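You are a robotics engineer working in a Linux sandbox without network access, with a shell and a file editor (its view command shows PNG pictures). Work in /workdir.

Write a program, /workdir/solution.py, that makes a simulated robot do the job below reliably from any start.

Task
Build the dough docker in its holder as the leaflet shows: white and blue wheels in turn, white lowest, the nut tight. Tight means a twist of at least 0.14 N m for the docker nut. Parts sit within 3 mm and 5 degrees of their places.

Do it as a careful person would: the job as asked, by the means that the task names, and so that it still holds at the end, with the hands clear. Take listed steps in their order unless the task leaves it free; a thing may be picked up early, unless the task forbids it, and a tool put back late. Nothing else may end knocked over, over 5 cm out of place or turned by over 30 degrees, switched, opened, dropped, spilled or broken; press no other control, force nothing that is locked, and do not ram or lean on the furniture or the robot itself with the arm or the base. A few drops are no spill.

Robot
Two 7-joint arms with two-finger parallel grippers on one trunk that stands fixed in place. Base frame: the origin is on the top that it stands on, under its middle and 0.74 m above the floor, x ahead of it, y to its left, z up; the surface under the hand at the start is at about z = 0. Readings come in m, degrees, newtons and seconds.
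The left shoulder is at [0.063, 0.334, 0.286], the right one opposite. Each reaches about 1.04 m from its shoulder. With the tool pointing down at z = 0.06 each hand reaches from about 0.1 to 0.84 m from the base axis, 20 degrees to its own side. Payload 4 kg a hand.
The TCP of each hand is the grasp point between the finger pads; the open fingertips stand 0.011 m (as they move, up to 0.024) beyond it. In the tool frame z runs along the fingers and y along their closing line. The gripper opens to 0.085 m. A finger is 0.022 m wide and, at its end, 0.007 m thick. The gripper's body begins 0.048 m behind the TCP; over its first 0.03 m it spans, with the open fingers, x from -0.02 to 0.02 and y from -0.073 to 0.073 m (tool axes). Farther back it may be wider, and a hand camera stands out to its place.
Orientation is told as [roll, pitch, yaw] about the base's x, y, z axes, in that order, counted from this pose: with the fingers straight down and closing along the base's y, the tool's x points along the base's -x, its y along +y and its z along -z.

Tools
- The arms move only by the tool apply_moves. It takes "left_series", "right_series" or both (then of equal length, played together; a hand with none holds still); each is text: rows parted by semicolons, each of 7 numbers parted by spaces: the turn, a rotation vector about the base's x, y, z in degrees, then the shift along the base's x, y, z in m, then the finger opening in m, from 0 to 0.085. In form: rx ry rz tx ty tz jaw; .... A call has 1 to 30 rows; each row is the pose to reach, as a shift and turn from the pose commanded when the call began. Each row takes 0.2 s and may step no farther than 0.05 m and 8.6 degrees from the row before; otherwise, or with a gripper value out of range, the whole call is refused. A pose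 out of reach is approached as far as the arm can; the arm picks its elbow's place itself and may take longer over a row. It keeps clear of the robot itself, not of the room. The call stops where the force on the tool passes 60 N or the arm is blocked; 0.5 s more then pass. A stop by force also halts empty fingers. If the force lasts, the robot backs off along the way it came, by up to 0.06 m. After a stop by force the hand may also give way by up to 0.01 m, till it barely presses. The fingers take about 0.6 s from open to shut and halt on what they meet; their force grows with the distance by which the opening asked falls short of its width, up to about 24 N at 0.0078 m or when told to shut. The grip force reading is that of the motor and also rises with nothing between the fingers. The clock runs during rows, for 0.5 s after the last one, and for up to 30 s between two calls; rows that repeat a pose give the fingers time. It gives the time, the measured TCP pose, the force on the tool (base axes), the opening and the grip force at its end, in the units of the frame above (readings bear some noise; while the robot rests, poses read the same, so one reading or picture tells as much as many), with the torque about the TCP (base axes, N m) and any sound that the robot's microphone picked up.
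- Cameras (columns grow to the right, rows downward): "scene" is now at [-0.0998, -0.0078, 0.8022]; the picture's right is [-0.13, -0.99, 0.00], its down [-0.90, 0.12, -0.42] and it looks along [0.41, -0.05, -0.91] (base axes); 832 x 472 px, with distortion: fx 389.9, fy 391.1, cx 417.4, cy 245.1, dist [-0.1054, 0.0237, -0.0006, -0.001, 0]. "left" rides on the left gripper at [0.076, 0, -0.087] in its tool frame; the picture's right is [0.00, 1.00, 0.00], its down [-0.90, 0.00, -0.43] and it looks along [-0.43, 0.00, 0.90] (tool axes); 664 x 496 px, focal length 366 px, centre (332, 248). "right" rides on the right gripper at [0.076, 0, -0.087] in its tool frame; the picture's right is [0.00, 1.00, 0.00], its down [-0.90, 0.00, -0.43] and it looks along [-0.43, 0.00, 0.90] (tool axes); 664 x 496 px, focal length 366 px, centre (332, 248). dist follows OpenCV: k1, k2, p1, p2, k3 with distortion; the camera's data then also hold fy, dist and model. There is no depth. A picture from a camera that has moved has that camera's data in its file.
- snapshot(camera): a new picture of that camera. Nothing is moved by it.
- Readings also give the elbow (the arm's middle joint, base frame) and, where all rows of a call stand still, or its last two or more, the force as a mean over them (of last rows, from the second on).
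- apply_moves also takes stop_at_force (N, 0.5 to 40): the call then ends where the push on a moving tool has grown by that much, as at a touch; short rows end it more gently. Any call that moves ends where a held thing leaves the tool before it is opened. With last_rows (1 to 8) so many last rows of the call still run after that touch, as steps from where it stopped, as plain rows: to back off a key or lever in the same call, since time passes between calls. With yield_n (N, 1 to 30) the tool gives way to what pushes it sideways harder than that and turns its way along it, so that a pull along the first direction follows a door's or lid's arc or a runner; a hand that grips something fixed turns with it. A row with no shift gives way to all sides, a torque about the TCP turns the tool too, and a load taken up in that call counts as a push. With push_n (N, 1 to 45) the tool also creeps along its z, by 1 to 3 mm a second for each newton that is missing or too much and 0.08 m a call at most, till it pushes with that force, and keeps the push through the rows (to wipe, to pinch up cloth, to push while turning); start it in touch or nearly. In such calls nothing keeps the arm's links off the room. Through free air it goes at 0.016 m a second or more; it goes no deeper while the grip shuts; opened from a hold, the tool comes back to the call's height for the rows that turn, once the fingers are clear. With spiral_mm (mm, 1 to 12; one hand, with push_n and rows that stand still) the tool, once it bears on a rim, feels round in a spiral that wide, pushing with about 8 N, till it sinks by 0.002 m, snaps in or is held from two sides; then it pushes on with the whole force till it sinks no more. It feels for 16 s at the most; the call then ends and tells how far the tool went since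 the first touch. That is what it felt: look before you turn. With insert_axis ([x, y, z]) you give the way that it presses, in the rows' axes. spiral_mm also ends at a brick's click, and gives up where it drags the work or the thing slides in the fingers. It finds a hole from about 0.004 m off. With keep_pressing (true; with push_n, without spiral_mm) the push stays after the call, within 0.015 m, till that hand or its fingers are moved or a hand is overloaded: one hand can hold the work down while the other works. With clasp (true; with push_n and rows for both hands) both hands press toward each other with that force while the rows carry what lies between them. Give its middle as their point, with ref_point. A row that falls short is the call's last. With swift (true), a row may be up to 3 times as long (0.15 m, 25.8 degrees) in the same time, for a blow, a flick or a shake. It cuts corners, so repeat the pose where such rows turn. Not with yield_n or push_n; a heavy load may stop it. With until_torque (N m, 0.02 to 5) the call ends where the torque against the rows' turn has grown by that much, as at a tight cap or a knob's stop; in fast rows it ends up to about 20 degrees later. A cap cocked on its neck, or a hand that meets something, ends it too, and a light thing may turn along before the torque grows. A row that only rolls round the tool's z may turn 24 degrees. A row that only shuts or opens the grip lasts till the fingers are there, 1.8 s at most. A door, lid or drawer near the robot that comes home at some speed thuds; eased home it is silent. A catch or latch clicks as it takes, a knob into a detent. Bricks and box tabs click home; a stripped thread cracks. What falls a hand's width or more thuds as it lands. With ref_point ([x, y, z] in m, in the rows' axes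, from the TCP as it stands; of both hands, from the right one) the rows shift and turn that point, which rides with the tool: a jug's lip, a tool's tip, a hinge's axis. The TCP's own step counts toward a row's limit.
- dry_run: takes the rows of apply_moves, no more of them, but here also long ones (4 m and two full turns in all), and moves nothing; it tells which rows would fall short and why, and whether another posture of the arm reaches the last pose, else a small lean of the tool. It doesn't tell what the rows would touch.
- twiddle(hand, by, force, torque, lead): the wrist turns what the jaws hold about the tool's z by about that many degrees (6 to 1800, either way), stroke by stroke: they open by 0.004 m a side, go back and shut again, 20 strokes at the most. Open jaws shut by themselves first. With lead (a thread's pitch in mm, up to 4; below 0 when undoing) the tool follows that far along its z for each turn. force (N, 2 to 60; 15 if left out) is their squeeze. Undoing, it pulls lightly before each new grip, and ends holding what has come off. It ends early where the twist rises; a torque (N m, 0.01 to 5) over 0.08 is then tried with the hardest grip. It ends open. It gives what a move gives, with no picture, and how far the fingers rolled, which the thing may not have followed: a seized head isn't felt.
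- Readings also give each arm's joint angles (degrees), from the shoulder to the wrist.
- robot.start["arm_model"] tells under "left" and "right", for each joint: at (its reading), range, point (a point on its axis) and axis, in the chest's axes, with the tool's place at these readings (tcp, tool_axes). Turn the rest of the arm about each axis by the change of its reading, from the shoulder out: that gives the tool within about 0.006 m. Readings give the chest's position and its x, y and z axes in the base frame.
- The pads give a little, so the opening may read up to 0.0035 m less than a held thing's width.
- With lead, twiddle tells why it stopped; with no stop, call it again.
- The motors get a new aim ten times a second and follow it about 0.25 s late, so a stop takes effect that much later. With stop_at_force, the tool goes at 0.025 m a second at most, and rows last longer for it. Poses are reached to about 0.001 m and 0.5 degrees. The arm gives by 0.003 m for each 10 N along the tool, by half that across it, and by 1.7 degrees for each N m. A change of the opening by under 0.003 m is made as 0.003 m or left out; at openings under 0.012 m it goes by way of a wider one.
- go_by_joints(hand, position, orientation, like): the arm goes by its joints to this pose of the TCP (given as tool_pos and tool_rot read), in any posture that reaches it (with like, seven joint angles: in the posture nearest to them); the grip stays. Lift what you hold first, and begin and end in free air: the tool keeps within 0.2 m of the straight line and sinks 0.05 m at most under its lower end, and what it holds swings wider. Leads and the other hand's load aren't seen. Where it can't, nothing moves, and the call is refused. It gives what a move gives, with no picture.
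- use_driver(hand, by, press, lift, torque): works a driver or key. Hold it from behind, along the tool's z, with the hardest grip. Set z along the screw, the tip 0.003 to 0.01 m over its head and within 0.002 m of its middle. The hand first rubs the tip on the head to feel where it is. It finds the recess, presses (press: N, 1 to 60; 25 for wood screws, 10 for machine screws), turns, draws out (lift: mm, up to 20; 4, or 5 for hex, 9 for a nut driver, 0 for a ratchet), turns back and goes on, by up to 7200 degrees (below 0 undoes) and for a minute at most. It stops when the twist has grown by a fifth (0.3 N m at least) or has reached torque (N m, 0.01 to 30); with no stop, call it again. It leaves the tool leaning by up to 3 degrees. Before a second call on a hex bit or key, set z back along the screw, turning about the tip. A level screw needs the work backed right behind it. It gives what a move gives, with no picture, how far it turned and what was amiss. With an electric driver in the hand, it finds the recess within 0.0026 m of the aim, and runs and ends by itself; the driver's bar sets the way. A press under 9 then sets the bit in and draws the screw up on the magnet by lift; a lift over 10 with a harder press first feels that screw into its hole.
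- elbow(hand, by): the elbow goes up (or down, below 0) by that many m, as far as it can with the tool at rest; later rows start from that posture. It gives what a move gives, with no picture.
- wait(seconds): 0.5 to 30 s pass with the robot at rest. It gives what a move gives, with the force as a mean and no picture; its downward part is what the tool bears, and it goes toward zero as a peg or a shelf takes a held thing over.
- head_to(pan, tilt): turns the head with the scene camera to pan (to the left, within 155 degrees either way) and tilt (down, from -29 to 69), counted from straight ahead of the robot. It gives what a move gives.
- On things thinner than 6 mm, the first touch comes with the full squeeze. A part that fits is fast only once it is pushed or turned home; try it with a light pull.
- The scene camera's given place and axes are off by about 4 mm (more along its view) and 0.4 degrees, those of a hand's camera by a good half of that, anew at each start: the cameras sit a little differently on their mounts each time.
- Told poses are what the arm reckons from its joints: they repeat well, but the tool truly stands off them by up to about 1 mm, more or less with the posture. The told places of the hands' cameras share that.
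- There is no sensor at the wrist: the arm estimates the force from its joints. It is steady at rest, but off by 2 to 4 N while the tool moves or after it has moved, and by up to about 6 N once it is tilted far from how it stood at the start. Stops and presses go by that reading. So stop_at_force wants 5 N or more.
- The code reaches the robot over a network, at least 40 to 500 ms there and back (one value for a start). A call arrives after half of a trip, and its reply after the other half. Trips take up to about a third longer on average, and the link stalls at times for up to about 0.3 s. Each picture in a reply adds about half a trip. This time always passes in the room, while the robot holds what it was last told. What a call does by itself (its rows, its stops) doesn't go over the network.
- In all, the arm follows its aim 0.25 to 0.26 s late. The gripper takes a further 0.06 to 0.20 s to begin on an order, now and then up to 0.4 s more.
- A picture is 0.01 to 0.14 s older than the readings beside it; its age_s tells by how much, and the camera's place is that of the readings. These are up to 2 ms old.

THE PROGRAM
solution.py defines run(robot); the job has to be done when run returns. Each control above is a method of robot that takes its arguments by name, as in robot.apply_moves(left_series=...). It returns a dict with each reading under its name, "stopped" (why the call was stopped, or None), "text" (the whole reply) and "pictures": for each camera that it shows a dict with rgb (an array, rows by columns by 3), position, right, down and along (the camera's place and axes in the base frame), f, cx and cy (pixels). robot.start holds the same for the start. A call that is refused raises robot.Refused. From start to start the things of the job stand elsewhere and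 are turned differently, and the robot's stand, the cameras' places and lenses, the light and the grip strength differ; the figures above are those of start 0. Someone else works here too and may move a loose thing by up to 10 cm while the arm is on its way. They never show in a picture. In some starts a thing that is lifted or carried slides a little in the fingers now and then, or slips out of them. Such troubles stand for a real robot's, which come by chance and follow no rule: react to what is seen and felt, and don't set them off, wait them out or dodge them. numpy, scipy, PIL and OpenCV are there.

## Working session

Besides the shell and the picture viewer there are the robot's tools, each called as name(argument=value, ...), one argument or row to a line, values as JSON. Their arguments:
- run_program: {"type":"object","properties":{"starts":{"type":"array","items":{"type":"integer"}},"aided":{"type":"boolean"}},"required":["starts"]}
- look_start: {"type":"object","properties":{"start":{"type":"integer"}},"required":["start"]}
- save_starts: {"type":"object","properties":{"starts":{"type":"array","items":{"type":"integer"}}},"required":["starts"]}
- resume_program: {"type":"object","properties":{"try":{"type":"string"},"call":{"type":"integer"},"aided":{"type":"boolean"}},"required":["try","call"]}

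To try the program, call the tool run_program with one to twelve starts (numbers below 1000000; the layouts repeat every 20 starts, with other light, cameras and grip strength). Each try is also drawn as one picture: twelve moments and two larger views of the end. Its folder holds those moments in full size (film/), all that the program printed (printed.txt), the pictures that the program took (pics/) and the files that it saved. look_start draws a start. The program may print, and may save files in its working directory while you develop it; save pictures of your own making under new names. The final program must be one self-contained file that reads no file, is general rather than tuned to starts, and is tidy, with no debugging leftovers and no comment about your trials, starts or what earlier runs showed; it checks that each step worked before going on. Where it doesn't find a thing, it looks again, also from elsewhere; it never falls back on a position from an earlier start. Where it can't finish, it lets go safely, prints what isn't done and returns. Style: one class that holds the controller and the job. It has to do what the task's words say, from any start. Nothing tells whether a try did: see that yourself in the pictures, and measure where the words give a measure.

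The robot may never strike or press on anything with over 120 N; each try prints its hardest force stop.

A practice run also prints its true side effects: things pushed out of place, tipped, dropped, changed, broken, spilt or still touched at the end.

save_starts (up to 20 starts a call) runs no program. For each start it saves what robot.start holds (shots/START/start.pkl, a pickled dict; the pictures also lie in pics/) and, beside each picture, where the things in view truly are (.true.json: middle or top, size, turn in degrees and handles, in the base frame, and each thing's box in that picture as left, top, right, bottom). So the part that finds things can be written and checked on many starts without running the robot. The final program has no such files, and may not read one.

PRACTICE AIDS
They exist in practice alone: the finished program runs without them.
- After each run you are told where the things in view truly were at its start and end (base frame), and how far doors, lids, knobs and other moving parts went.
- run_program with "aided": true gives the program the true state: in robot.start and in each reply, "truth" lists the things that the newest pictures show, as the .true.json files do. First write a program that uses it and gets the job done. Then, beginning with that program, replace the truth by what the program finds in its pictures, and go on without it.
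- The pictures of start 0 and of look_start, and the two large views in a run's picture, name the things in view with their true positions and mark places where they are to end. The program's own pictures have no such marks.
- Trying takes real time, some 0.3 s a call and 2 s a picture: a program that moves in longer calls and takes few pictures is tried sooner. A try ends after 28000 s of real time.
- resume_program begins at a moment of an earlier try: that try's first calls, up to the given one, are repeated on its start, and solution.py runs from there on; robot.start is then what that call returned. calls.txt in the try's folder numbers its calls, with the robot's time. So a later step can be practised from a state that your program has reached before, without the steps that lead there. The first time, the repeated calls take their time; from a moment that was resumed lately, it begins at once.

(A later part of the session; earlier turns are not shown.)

View /workdir/pics/m0.png

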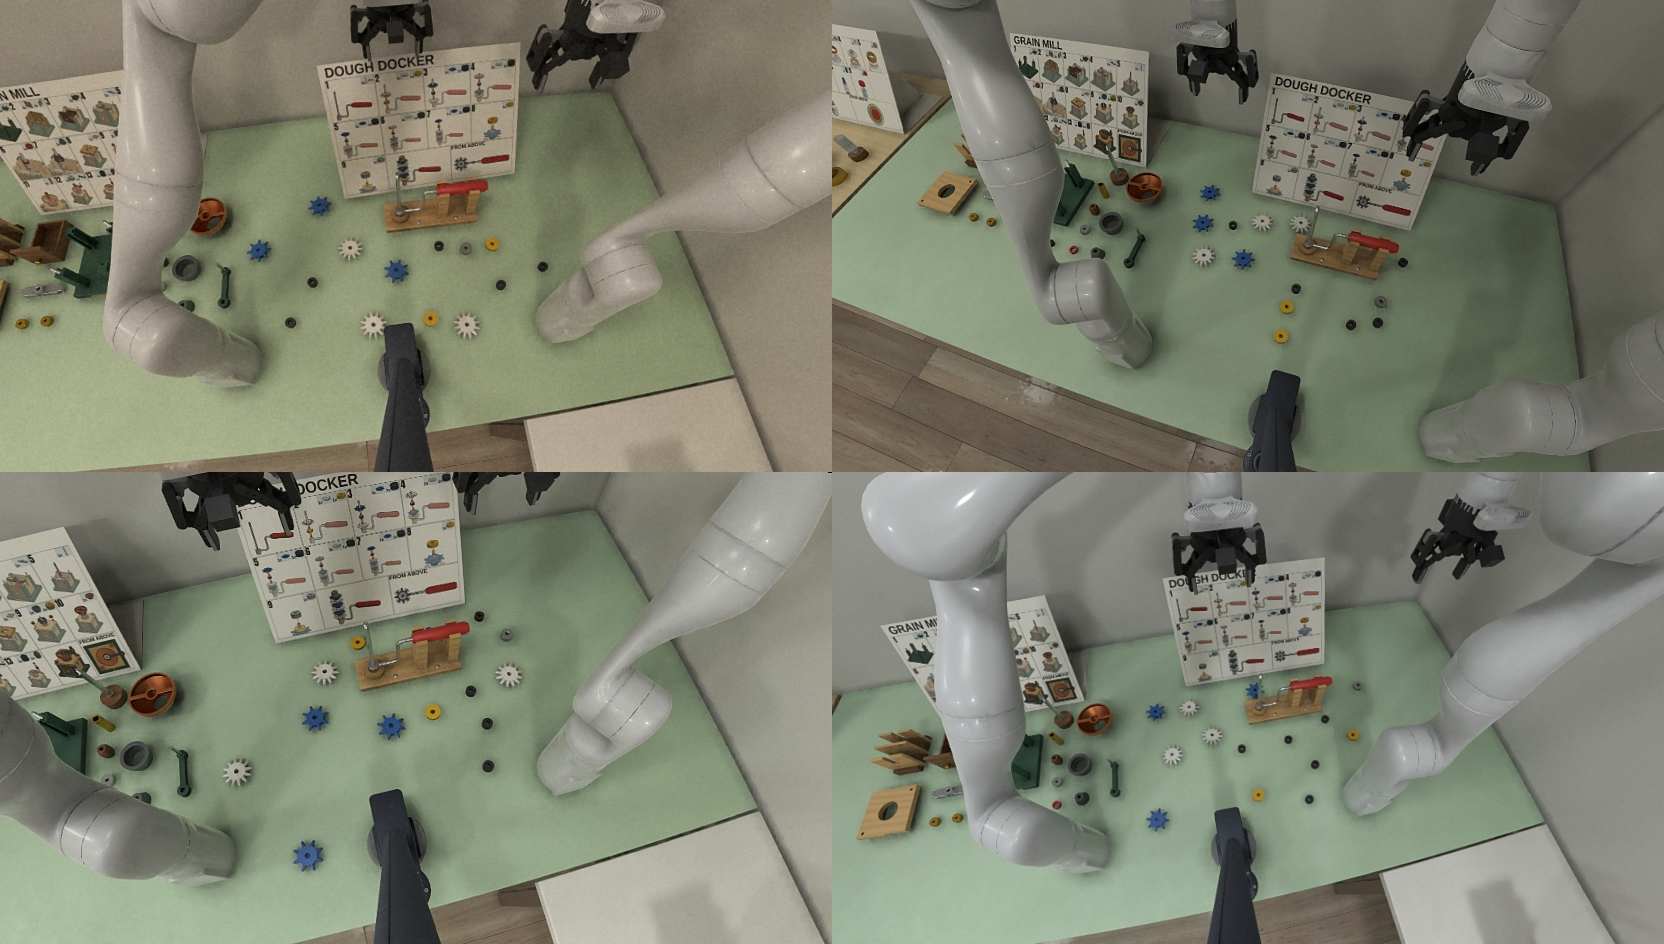

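View /workdir/pics/m4.png

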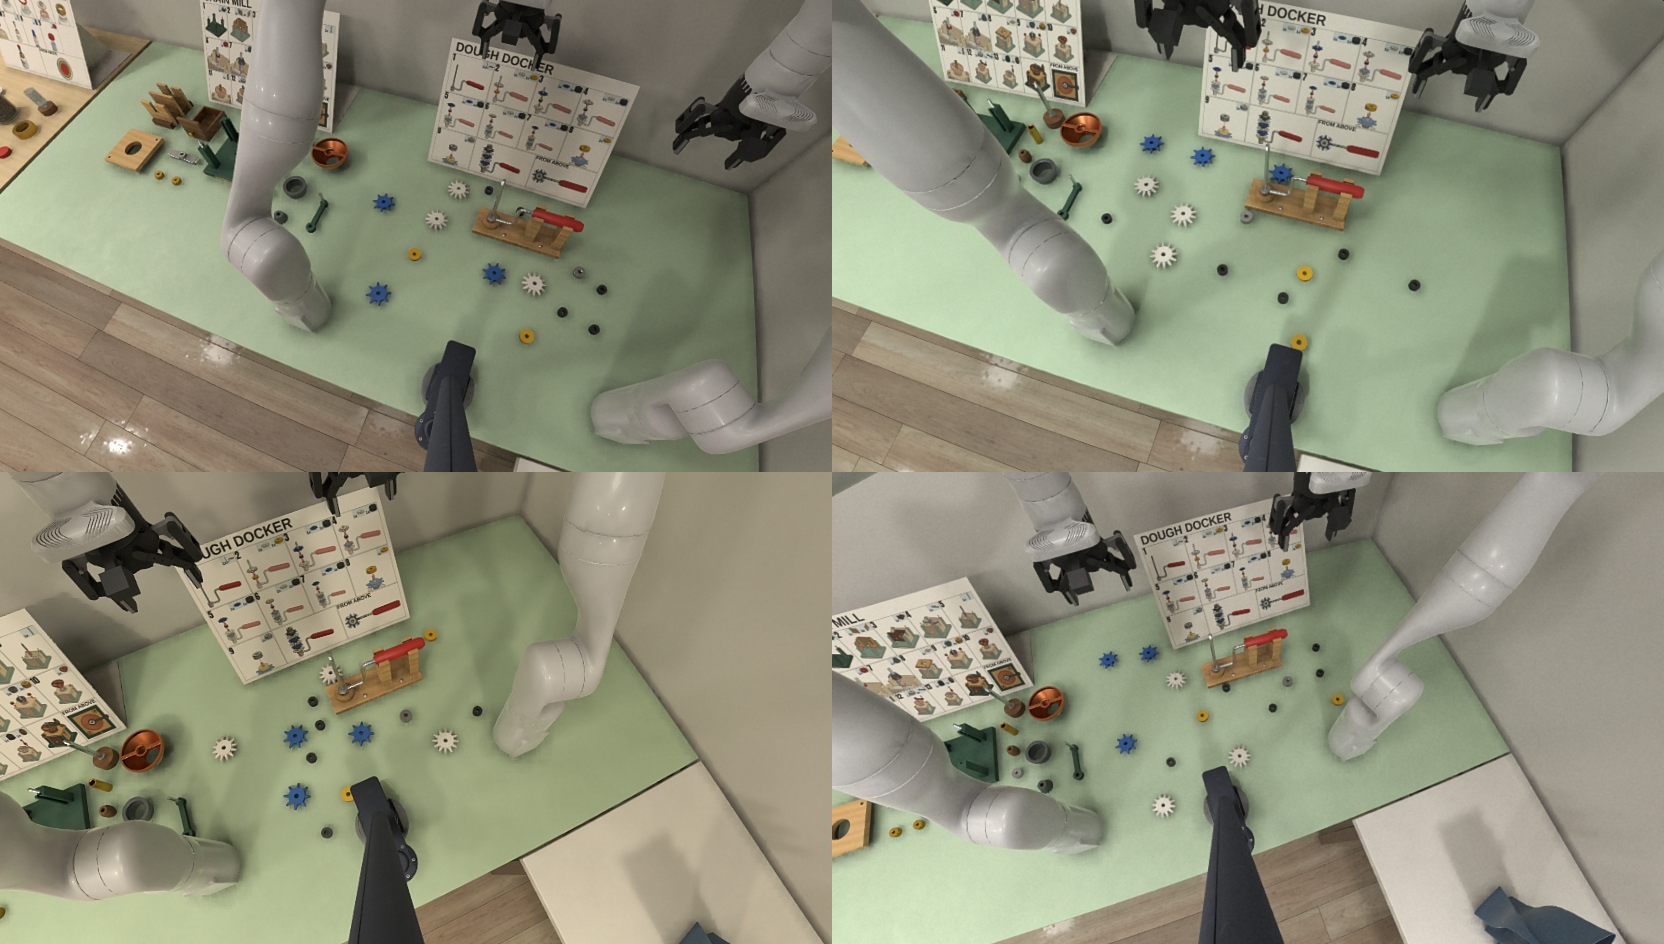

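View /workdir/pics/m8.png

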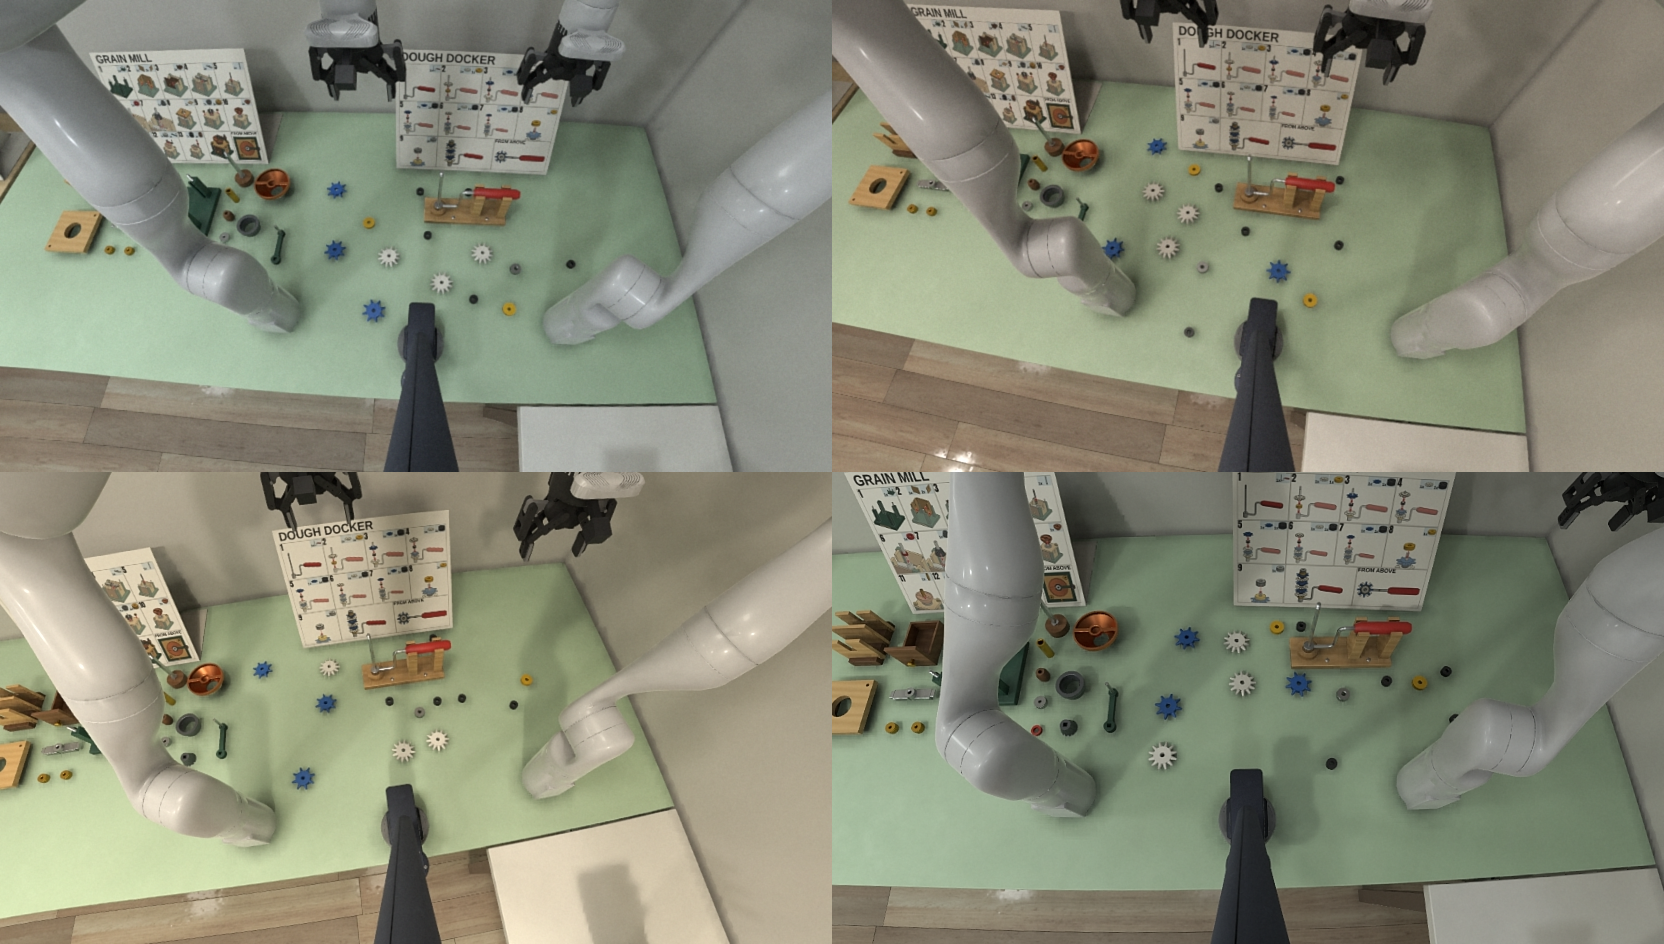

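View /workdir/pics/m12.png

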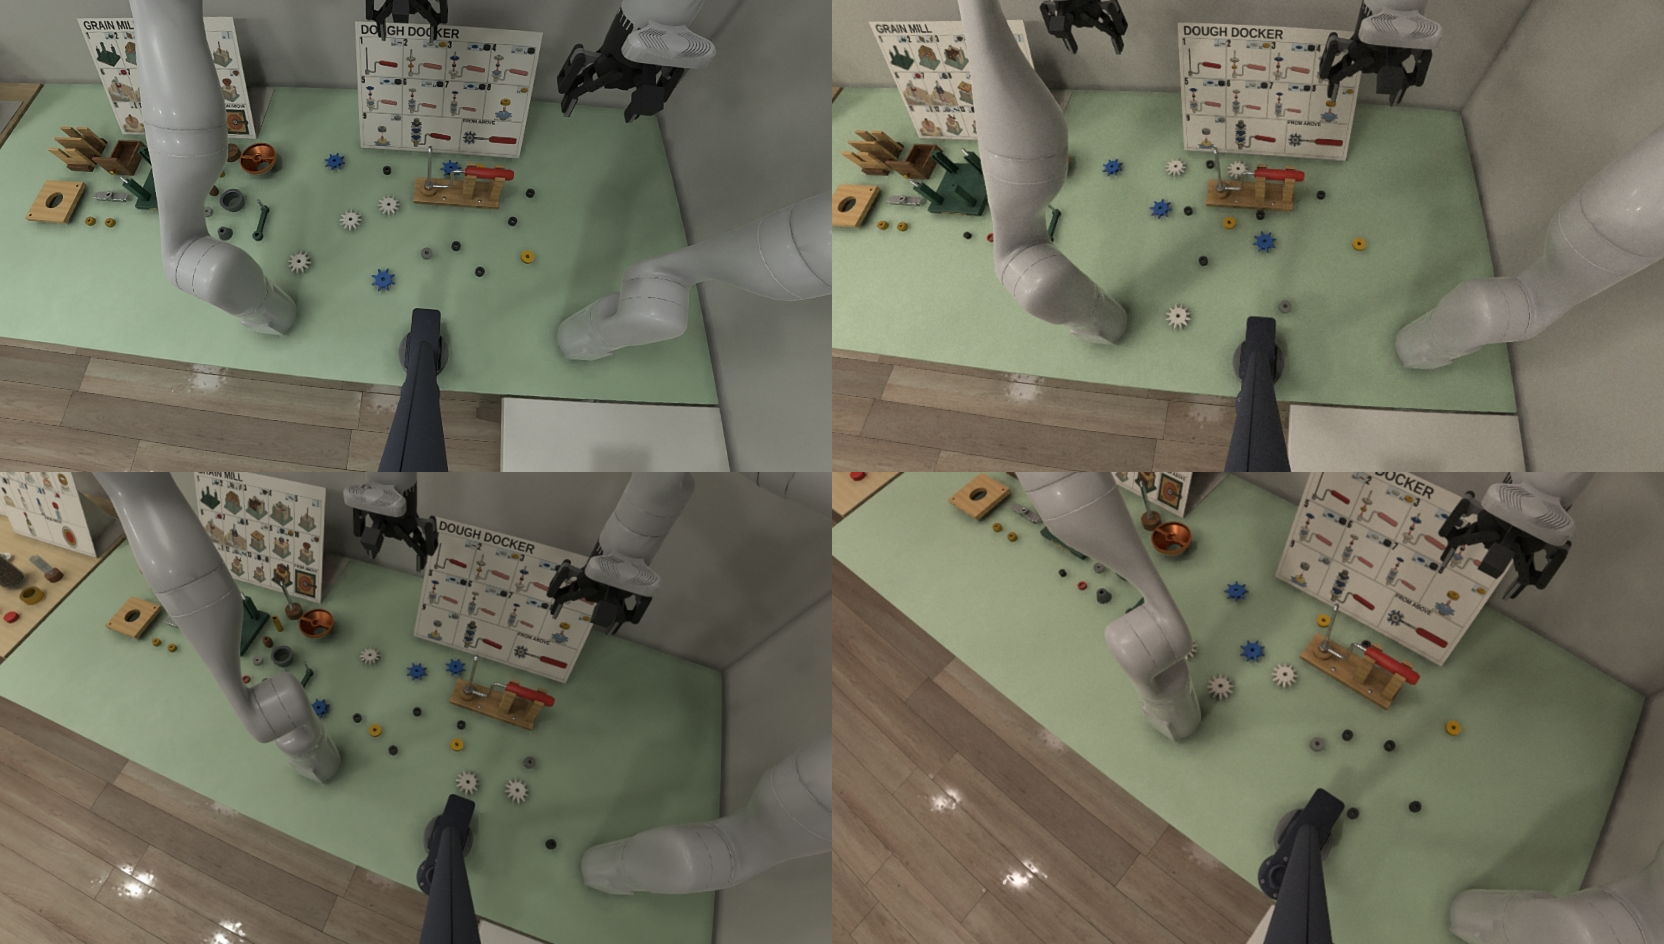

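View /workdir/pics/m16.png

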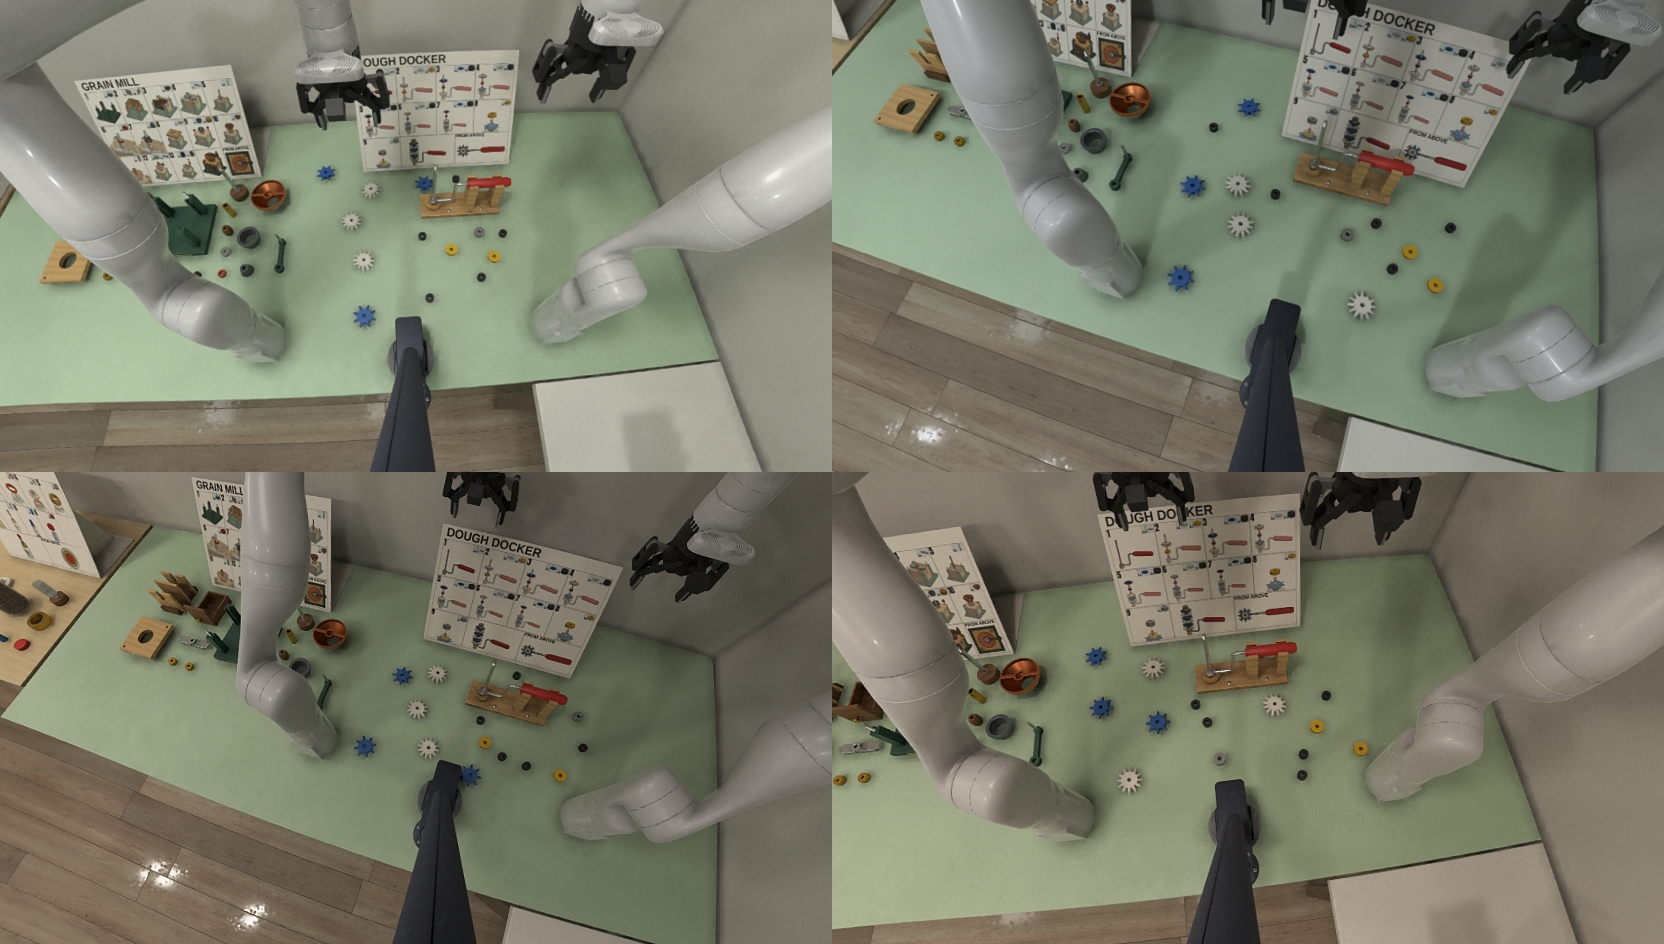

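```bash
cd /workdir; cat > base_dev.py <<'E'
import numpy as np, pickle, time
from PIL import Image
from scipy.spatial.transform import Rotation as Rot
R0=np.diag([-1.,1.,-1.])
class Dev:
    def __init__(s,robot):
        s.r=robot; s.last=robot.start; s.n=0
        s.jaw={h:min(0.085,robot.start[h+'_finger_gap']) for h in('left','right')}
    def pose(s,h):
        return np.array(s.last[h+'_tool_pos']),Rot.from_euler('xyz',s.last[h+'_tool_rot'],degrees=True)
    def move(s,h,p=None,rpy=None,jaw=None,step=0.04,hold=0,**kw):
        p0,r0=s.pose(h)
        p=p0 if p is None else np.array(p,float)
        r=r0 if rpy is None else Rot.from_euler('xyz',rpy,degrees=True)
        if jaw is not None: s.jaw[h]=jaw
        rv=np.degrees((r*r0.inv()).as_rotvec()); d=p-p0
        n=max(1,int(np.ceil(max(np.linalg.norm(d)/step,np.linalg.norm(rv)/8))))
        assert n<=30
        rows=[np.r_[rv*k/n,d*k/n,s.jaw[h]] for k in list(range(1,n+1))+[n]*hold]
        s.last=s.r.apply_moves(**{h+'_series':';'.join(' '.join(f'{v:.5f}' for v in q) for q in rows)},**kw)
        s.show(h)
        return s.last
    def show(s,h):
        L=s.last
        print(L['t'],h,L[h+'_tool_pos'],L[h+'_tool_rot'],'F',L[h+'_contact_force'],'T',L[h+'_torque'],'gap',L[h+'_finger_gap'],L[h+'_gripper_force'],'q',L[h+'_joint angles'],L['stopped'],list(L.get('pictures',{})))
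    def snap(s,c,name):
        o=s.r.snapshot(camera=c); p=o['pictures'][c]
        Image.fromarray(p['rgb']).save(name+'.png')
        pickle.dump(o,open(name+'.pkl','wb'))
        return o
E
cat base_dev.py > solution.py; cat >> solution.py <<'E'
def run(robot):
    d=Dev(robot)
    print([a for a in dir(robot) if not a.startswith('_')])
    print(robot.start['truth'][:2] if isinstance(robot.start['truth'],list) else robot.start['truth'])
    d.move('left',[0.35,0.25,0.35],[0,0,0])
    print(d.last['text']); print(d.last.keys())
    d.move('right',[0.40,-0.22,0.33],[0,-20,0])
    o=d.snap('right','a1'); print(o['text'],o.keys())
    d.move('right',[0.43,-0.02,0.27],[0,-20,0]); d.snap('right','a2')
    d.move('right',[0.42,-0.2,0.24],[0,0,0]); d.snap('right','a3')
    d.move('right',[0.42,-0.04,0.24],[0,0,0]); d.snap('right','a4')
    d.move('right',[0.345,-0.035,0.22],[0,0,0]); d.snap('right','a5')
    d.move('right',[0.25,-0.035,0.22],[0,0,0]); d.snap('right','a6')
    d.move('right',[0.27,-0.035,0.15],[0,-35,0]); d.snap('right','a7')
    d.move('right',[0.25,-0.17,0.15],[0,0,0]); d.snap('right','a8')
    d.move('right',[0.25,-0.17,0.05],[0,0,0]); d.snap('right','a9')
    d.move('right',[0.214,-0.008,0.12],[0,0,0])
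    d.move('right',[0.214,-0.008,0.04],[0,0,0]); d.snap('right','a10')
    d.move('right',[0.25,-0.2,0.3],[0,0,0])
    d.move('left',[0.28,0.087,0.2],[0,0,0])
    d.move('left',[0.28,0.087,0.04],[0,0,0]); d.snap('left','a11')
    d.move('left',[0.28,0.087,0.3],[0,0,0]); d.snap('scene','a12')
E
```

```text
(no output)
```

run_program(
  starts=[0],
  aided=true,
)

```text
start 0: the program ran to its end; ended at 38 s after 28 calls; force stops 0; side effects: none; picture: runs/002_start0/film.png
truly, at the start (base frame, m): end disc middle [0.1, -0.066, 0.004], turned 96.0 degrees; white pin wheel middle [0.077, -0.138, 0.005], turned 7.0 degrees; wheel spacer middle [0.129, 0.223, 0.005], turned 146.0 degrees; blue pin wheel middle [0.214, -0.008, 0.005], turned 22.0 degrees; wheel spacer middle [0.212, 0.174, 0.005], turned -40.0 degrees; white pin wheel middle [0.102, 0.051, 0.005], turned -53.0 degrees; wheel spacer middle [0.152, -0.227, 0.005], turned 66.0 degrees; blue pin wheel middle [0.303, 0.294, 0.005], turned 2.0 degrees; wheel spacer middle [0.18, -0.33, 0.005], turned -123.0 degrees; white pin wheel middle [0.281, 0.087, 0.005], turned 20.0 degrees; wheel spacer middle [0.261, -0.11, 0.005], turned 88.0 degrees; blue pin wheel middle [0.401, 0.153, 0.005], turned 98.0 degrees; end disc middle [0.249, -0.229, 0.004], turned -179.0 degrees; docker nut middle [0.245, -0.168, 0.006], turned -177.0 degrees; leaflet middle [0.517, -0.113, 0.133], turned -88.0 degrees; docker frame middle [0.345, -0.122, 0.097], turned -90.0 degrees
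truly, at the end (base frame, m): end disc middle [0.1, -0.066, 0.004], turned 96.0 degrees; white pin wheel middle [0.077, -0.138, 0.005], turned 7.0 degrees; wheel spacer middle [0.129, 0.223, 0.005], turned 146.0 degrees; blue pin wheel middle [0.214, -0.008, 0.005], turned 22.0 degrees; wheel spacer middle [0.212, 0.174, 0.005], turned -40.0 degrees; white pin wheel middle [0.102, 0.051, 0.005], turned -53.0 degrees; wheel spacer middle [0.152, -0.227, 0.005], turned 66.0 degrees; blue pin wheel middle [0.303, 0.294, 0.005], turned 2.0 degrees; wheel spacer middle [0.18, -0.33, 0.005], turned -123.0 degrees; white pin wheel middle [0.281, 0.087, 0.005], turned 20.0 degrees; wheel spacer middle [0.261, -0.11, 0.005], turned 88.0 degrees; blue pin wheel middle [0.401, 0.153, 0.005], turned 98.0 degrees; end disc middle [0.249, -0.229, 0.004], turned -179.0 degrees; docker nut middle [0.245, -0.168, 0.006], turned -177.0 degrees; docker frame middle [0.345, -0.122, 0.097], turned -90.0 degrees; leaflet middle [0.517, -0.113, 0.133], turned -88.0 degrees
[-0.3, -19.6, -0.2] F [0.5, -0.6, 0.7] T [-0.02, 0.02, 0.32] gap 0.0851 0.1 q [92.3, -14.0, 54.3, 112.3, 26.5, 62.4, 132.8] None []
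taken dict_keys(['stopped', 'text', 'taken', 'truth', 'pictures'])
7.1 right [0.4299, -0.0199, 0.2692] [0.1, -20.4, 0.0] F [0.9, -1.0, -1.3] T [0.11, -0.08, 0.21] gap 0.0851 0.1 q [89.5, 21.9, 55.4, 99.3, -6.8, 51.5, 144.7] None []
9.9 right [0.4203, -0.2008, 0.2409] [0.4, -0.1, 0.0] F [1.2, 0.7, 1.0] T [-0.08, 0.21, -0.03] gap 0.0851 0.0 q [54.1, 16.5, 44.7, 104.4, -13.3, 64.2, 175.3] None []
12.6 right [0.4193, -0.0396, 0.2395] [-0.2, 0.0, 0.0] F [1.2, 0.1, 0.8] T [-0.01, 0.14, 0.07] gap 0.0851 0.1 q [62.7, 26.4, 35.9, 89.4, -16.0, 69.5, 156.0] None []
14.5 right [0.3445, -0.0356, 0.22] [-0.1, -0.2, 0.0] F [2.3, -0.2, -0.8] T [-0.03, 0.41, 0.21] gap 0.0851 0.1 q [72.6, 20.7, 36.1, 101.7, -13.4, 62.0, 148.0] None []
16.5 right [0.2504, -0.0345, 0.2197] [0.0, 0.2, 0.3] F [1.2, 1.0, 0.4] T [-0.11, 0.06, 0.13] gap 0.0851 0.0 q [83.6, 12.6, 32.4, 111.3, -8.1, 58.4, 132.8] None []
19.0 right [0.2704, -0.0352, 0.151] [0.5, -34.9, -0.7] F [1.7, 0.3, -1.0] T [-0.2, 0.04, 0.03] gap 0.0851 0.1 q [126.8, 28.9, 58.8, 132.4, 23.6, 22.7, 84.6] None []
21.6 right [0.2505, -0.1696, 0.1502] [0.3, -0.1, 0.5] F [0.6, 0.7, 0.4] T [-0.19, 0.18, 0.19] gap 0.0851 0.1 q [67.9, 6.8, 31.3, 135.0, -5.8, 39.1, 148.2] None []
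23.7 right [0.2491, -0.1709, 0.0491] [-0.3, 0.1, 0.0] F [-0.5, 0.5, 1.3] T [-0.12, -0.04, 0.23] gap 0.0851 0.0 q [47.7, 25.4, 10.0, 142.4, -18.0, 13.4, 158.8] None []
26.4 right [0.2144, -0.0067, 0.1201] [-0.2, 0.0, 0.0] F [0.7, -2.1, 0.8] T [0.29, 0.12, 0.07] gap 0.0851 0.1 q [79.1, 23.0, 19.2, 119.0, -11.4, 39.9, 127.5] None []
27.8 right [0.2137, -0.0086, 0.0394] [0.0, 0.1, 0.0] F [0.1, -0.2, 1.1] T [-0.03, 0.01, 0.2] gap 0.0851 0.0 q [74.1, 33.6, 13.5, 123.6, -18.3, 24.6, 133.9] None []
31.0 right [0.2505, -0.2009, 0.3012] [0.5, -0.2, 0.0] F [0.7, 1.2, -1.3] T [-0.15, 0.23, 0.02] gap 0.0851 0.2 q [68.6, -12.6, 27.8, 117.4, 5.8, 73.4, 137.1] None []
33.2 left [0.2797, 0.0874, 0.2002] [0.1, 0.0, 0.0] F [1.3, 1.2, -0.1] T [-0.05, 0.16, 0.02] gap 0.0851 0.0 q [25.7, 12.4, -26.0, 115.9, 6.8, 53.3, 124.8] None []
35.0 left [0.2801, 0.0866, 0.0398] [0.0, 0.1, 0.1] F [0.5, -0.1, 0.5] T [-0.01, -0.06, 0.08] gap 0.0851 0.1 q [36.7, 32.7, -14.5, 127.8, 21.3, 21.8, 111.0] None []
37.8 left [0.2801, 0.0875, 0.3006] [-0.1, -0.1, 0.0] F [1.1, 1.6, 0.1] T [-0.05, 0.17, -0.13] gap 0.0851 0.1 q [23.4, 4.9, -26.1, 103.3, 2.3, 72.1, 129.8] None []
```

```bash
cd /workdir; ls runs/002_start0 runs/002_start0/*/; head -c 3500 runs/002_start0/printed.txt; cat runs/002_start0/calls.txt | head -8
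```

```text
runs/002_start0:
a1.pkl
a1.png
a10.pkl
a10.png
a11.pkl
a11.png
a12.pkl
a12.png
a2.pkl
a2.png
a3.pkl
a3.png
a4.pkl
a4.png
a5.pkl
a5.png
a6.pkl
a6.png
a7.pkl
a7.png
a8.pkl
a8.png
a9.pkl
a9.png
calls.txt
film
film.png
pics
printed.txt
solution.py

runs/002_start0/film/:
00_0s.png
01_7s.png
02_7s.png
03_13s.png
04_19s.png
05_24s.png
06_24s.png
07_31s.png
08_38s.png
09_38s.png
10_38s.png
11_38s.png

runs/002_start0/pics/:
000_left.json
000_left.png
000_right.json
000_right.png
000_scene.json
000_scene.png
003_right.json
003_right.png
006_right.json
006_right.png
008_right.json
008_right.png
011_right.json
011_right.png
013_right.json
013_right.png
015_right.json
015_right.png
018_right.json
018_right.png
020_right.json
020_right.png
022_right.json
022_right.png
026_right.json
026_right.png
031_left.json
031_left.png
034_scene.json
034_scene.png
['Refused', 'start']
[{'name': 'end disc', 'centre': [0.1, -0.066, 0.004], 'size': [0.03, 0.029, 0.008], 'yaw': 96.0, 'tilt': 0, 'foot_top_z': [0.0, 0.008]}, {'name': 'white pin wheel', 'centre': [0.077, -0.138, 0.005], 'size': [0.056, 0.056, 0.01], 'yaw': 7.0, 'tilt': 0, 'foot_top_z': [0.0, 0.01]}]
2.9 left [0.3494, 0.2498, 0.3496] [-0.1, -0.1, 0.1] F [0.1, 0.1, 0.6] T [0.13, -0.18, 0.04] gap 0.0851 0.1 q [4.3, -1.2, -10.6, 99.9, -0.3, 81.2, 165.1] None []
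t: 2.9
left_tool_pos: [0.3494, 0.2498, 0.3496]
left_tool_rot: [-0.1, -0.1, 0.1]
left_contact_force: [0.1, 0.1, 0.6]
left_torque: [0.13, -0.18, 0.04]
left_finger_gap: 0.0851
left_gripper_force: 0.1
left_joint angles: [4.3, -1.2, -10.6, 99.9, -0.3, 81.2, 165.1]
left_elbow: [0.0499, 0.3359, 0.7061]
right_tool_pos: [0.3429, -0.3055, 0.3759]
right_tool_rot: [-0.1, 0.1, 0.1]
right_contact_force: [-0.1, -0.4, -0.4]
right_torque: [0.03, -0.03, -0.02]
right_finger_gap: 0.0851
right_gripper_force: 0.1
right_joint angles: [94.8, -21.7, 63.8, 99.1, 19.4, 90.9, 147.6]
right_elbow: [0.081, -0.479, 0.6789]
left joints allow a turn about the tool's z of: [10.0, -340.0]
chest position: [0.0, 0.0001, 0.2858]
chest axes: [[1.0, 0.0001, 0.0], [-0.0001, 1.0, 0.0], [0.0, 0.0, 1.0]]
head pan, tilt: [-7.4, 65.4]
dict_keys(['stopped', 'text', 't', 'left_tool_pos', 'left_tool_rot', 'left_contact_force', 'left_torque', 'left_finger_gap', 'left_gripper_force', 'left_joint angles', 'left_elbow', 'right_tool_pos', 'right_tool_rot', 'right_contact_force', 'right_torque', 'right_finger_gap', 'right_gripper_force', 'right_joint angles', 'right_elbow', "left joints allow a turn about the tool's z of", 'chest position', 'chest axes', 'head pan, tilt', 'truth', 'pictures'])
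4.3 right [0.4, -0.2197, 0.3302] [-0.3, -19.6, -0.2] F [0.5, -0.6, 0.7] T [-0.02, 0.02, 0.32] gap 0.0851 0.1 q [92.3, -14.0, 54.3, 112.3, 26.5, 62.4, 132.8] None []
taken dict_keys(['stopped', 'text', 'taken', 'truth', 'pictures'])
7.1 right [0.4299, -0.0199, 0.2692] [0.1, -20.4, 0.0] F [0.9, -1.0, -1.3] T [0.11, -0.08, 0.21] gap 0.0851 0.1 q [89.5, 21.9, 55.4, 99.3, -6.8, 51.5, 144.7] None []
9.9 right [0.4203, -0.2008, 0.2409] [0.4, -0.1, 0.0] F [1.2, 0.7, 1.0] T [-0.08, 0.21, -0.03] gap 0.0851 0.0 q [54.1, 16.5, 44.7, 104.4, -13.3, 64.2, 175.3] None []
12.6 right [0.4193, -0.0396, 0.2395] [-0.2, 0.0, 0.0] F [1.2, 0.1, 0.8] T [-0.01, 0.14, 0.07] gap 0.0851 0.1 q [62.7, 26.4, 35.9, 89.4, -16.0, 69.5, 156.0] None []
14.5 right [0.3445, -0.0356, 0.22] [-0.1, -0.2, 0.0] F [2.3, -0.2, -0.8] T [-0.03, 0.41, 0.21] gap 0.0851 0.1 q [72.6, 20.7, 36.1, 101.7, -13.4, 62.0, 148.0] None []
16.5 right [0.2504, -0.0345, 0.2197] [0.0, 0.2, 0.3] F [1.2, 1.0, 0.4] T [-0.11, 0.06, 0.13] gap 0.0851 0.0 q [83.6, 12.6, 32.4, 111.3, -8.1, 58.4, 132.8] None []
19.0 right [0.2704, -0.0352, 0.151] [0.5, -34.9, -0.7] F [1.7, 0.3, -1.0] T [-0.2, 0.04, 0.03] gap 0.0851 0.1 q [126.8, 28.9, 58.8, 132.4, 23.6, 22.7, 84.6] None []
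21.6 right [0.2505, -0.1696, 0.1502] [0.3, -0.1, 0.5] F [0.6, 0.7, 0.4] T [-0.19, 0.18, 0.19] gap 0.0851 0.1 q [67.9, 6.8, 31.3, 135.0, -5.8, 39.1, 148.2] None []
23.7 right [0.2491, -0.1709, 0.0491] [-0.3, 0.1, 0.0] F [-0.5, 0.5, 1.3] T [-0.12, -0.04, 0.23] gap 0.0851 0.0 q [47.7, 25.4, 10.0, 142.4, -18.0, 13.4, 158.8] None []
26.4 right [0.2144, -0.0067, 0.1201] [-0.2, 0.0, 0.0] F [0.7, -2.1, 0.8] T [0.29, 0.12, 0.07] gap 0.0851 0.1 q [79.1, 23.0, 19.2, 119.0, -11.4, 39.9, 127.5] None []
27.8 right [0.2137, -0.0086, 0.0394] [0.0, 0.1, 0.0] F [0.1, -0.1 2.9 s apply_moves
2 4.3 s apply_moves
3 4.7 s snapshot
4 7.1 s apply_moves
5 7.5 s snapshot
6 9.9 s apply_moves
7 10.2 s snapshot
8 12.6 s apply_moves
```

```bash
cd /workdir; cat > mos.py <<'E'
import sys
from PIL import Image
def mos(files,out,cols=2,rot=False,scale=1,crop=None):
    ims=[Image.open(f).convert('RGB') for f in files]
    if crop: ims=[i.crop(crop) for i in ims]
    if rot: ims=[i.rotate(180) for i in ims]
    if scale!=1: ims=[i.resize((int(i.width*scale),int(i.height*scale)),Image.LANCZOS) for i in ims]
    w=max(i.width for i in ims);h=max(i.height for i in ims)
    M=Image.new('RGB',(w*cols,h*((len(ims)+cols-1)//cols)))
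    for k,i in enumerate(ims): M.paste(i,((k%cols)*w,(k//cols)*h))
    M.save(out)
E
python3 -c "
from mos import mos
r='runs/002_start0/'
mos([r+f'a{i}.png' for i in (1,2,3,4)],'pics/x1.png',rot=True,scale=1.4)
mos([r+f'a{i}.png' for i in (5,6,7,8)],'pics/x2.png',scale=1.2)
mos([r+f'a{i}.png' for i in (9,10,11,12)],'pics/x3.png',scale=1.1)
"
```

```text
(no output)
```

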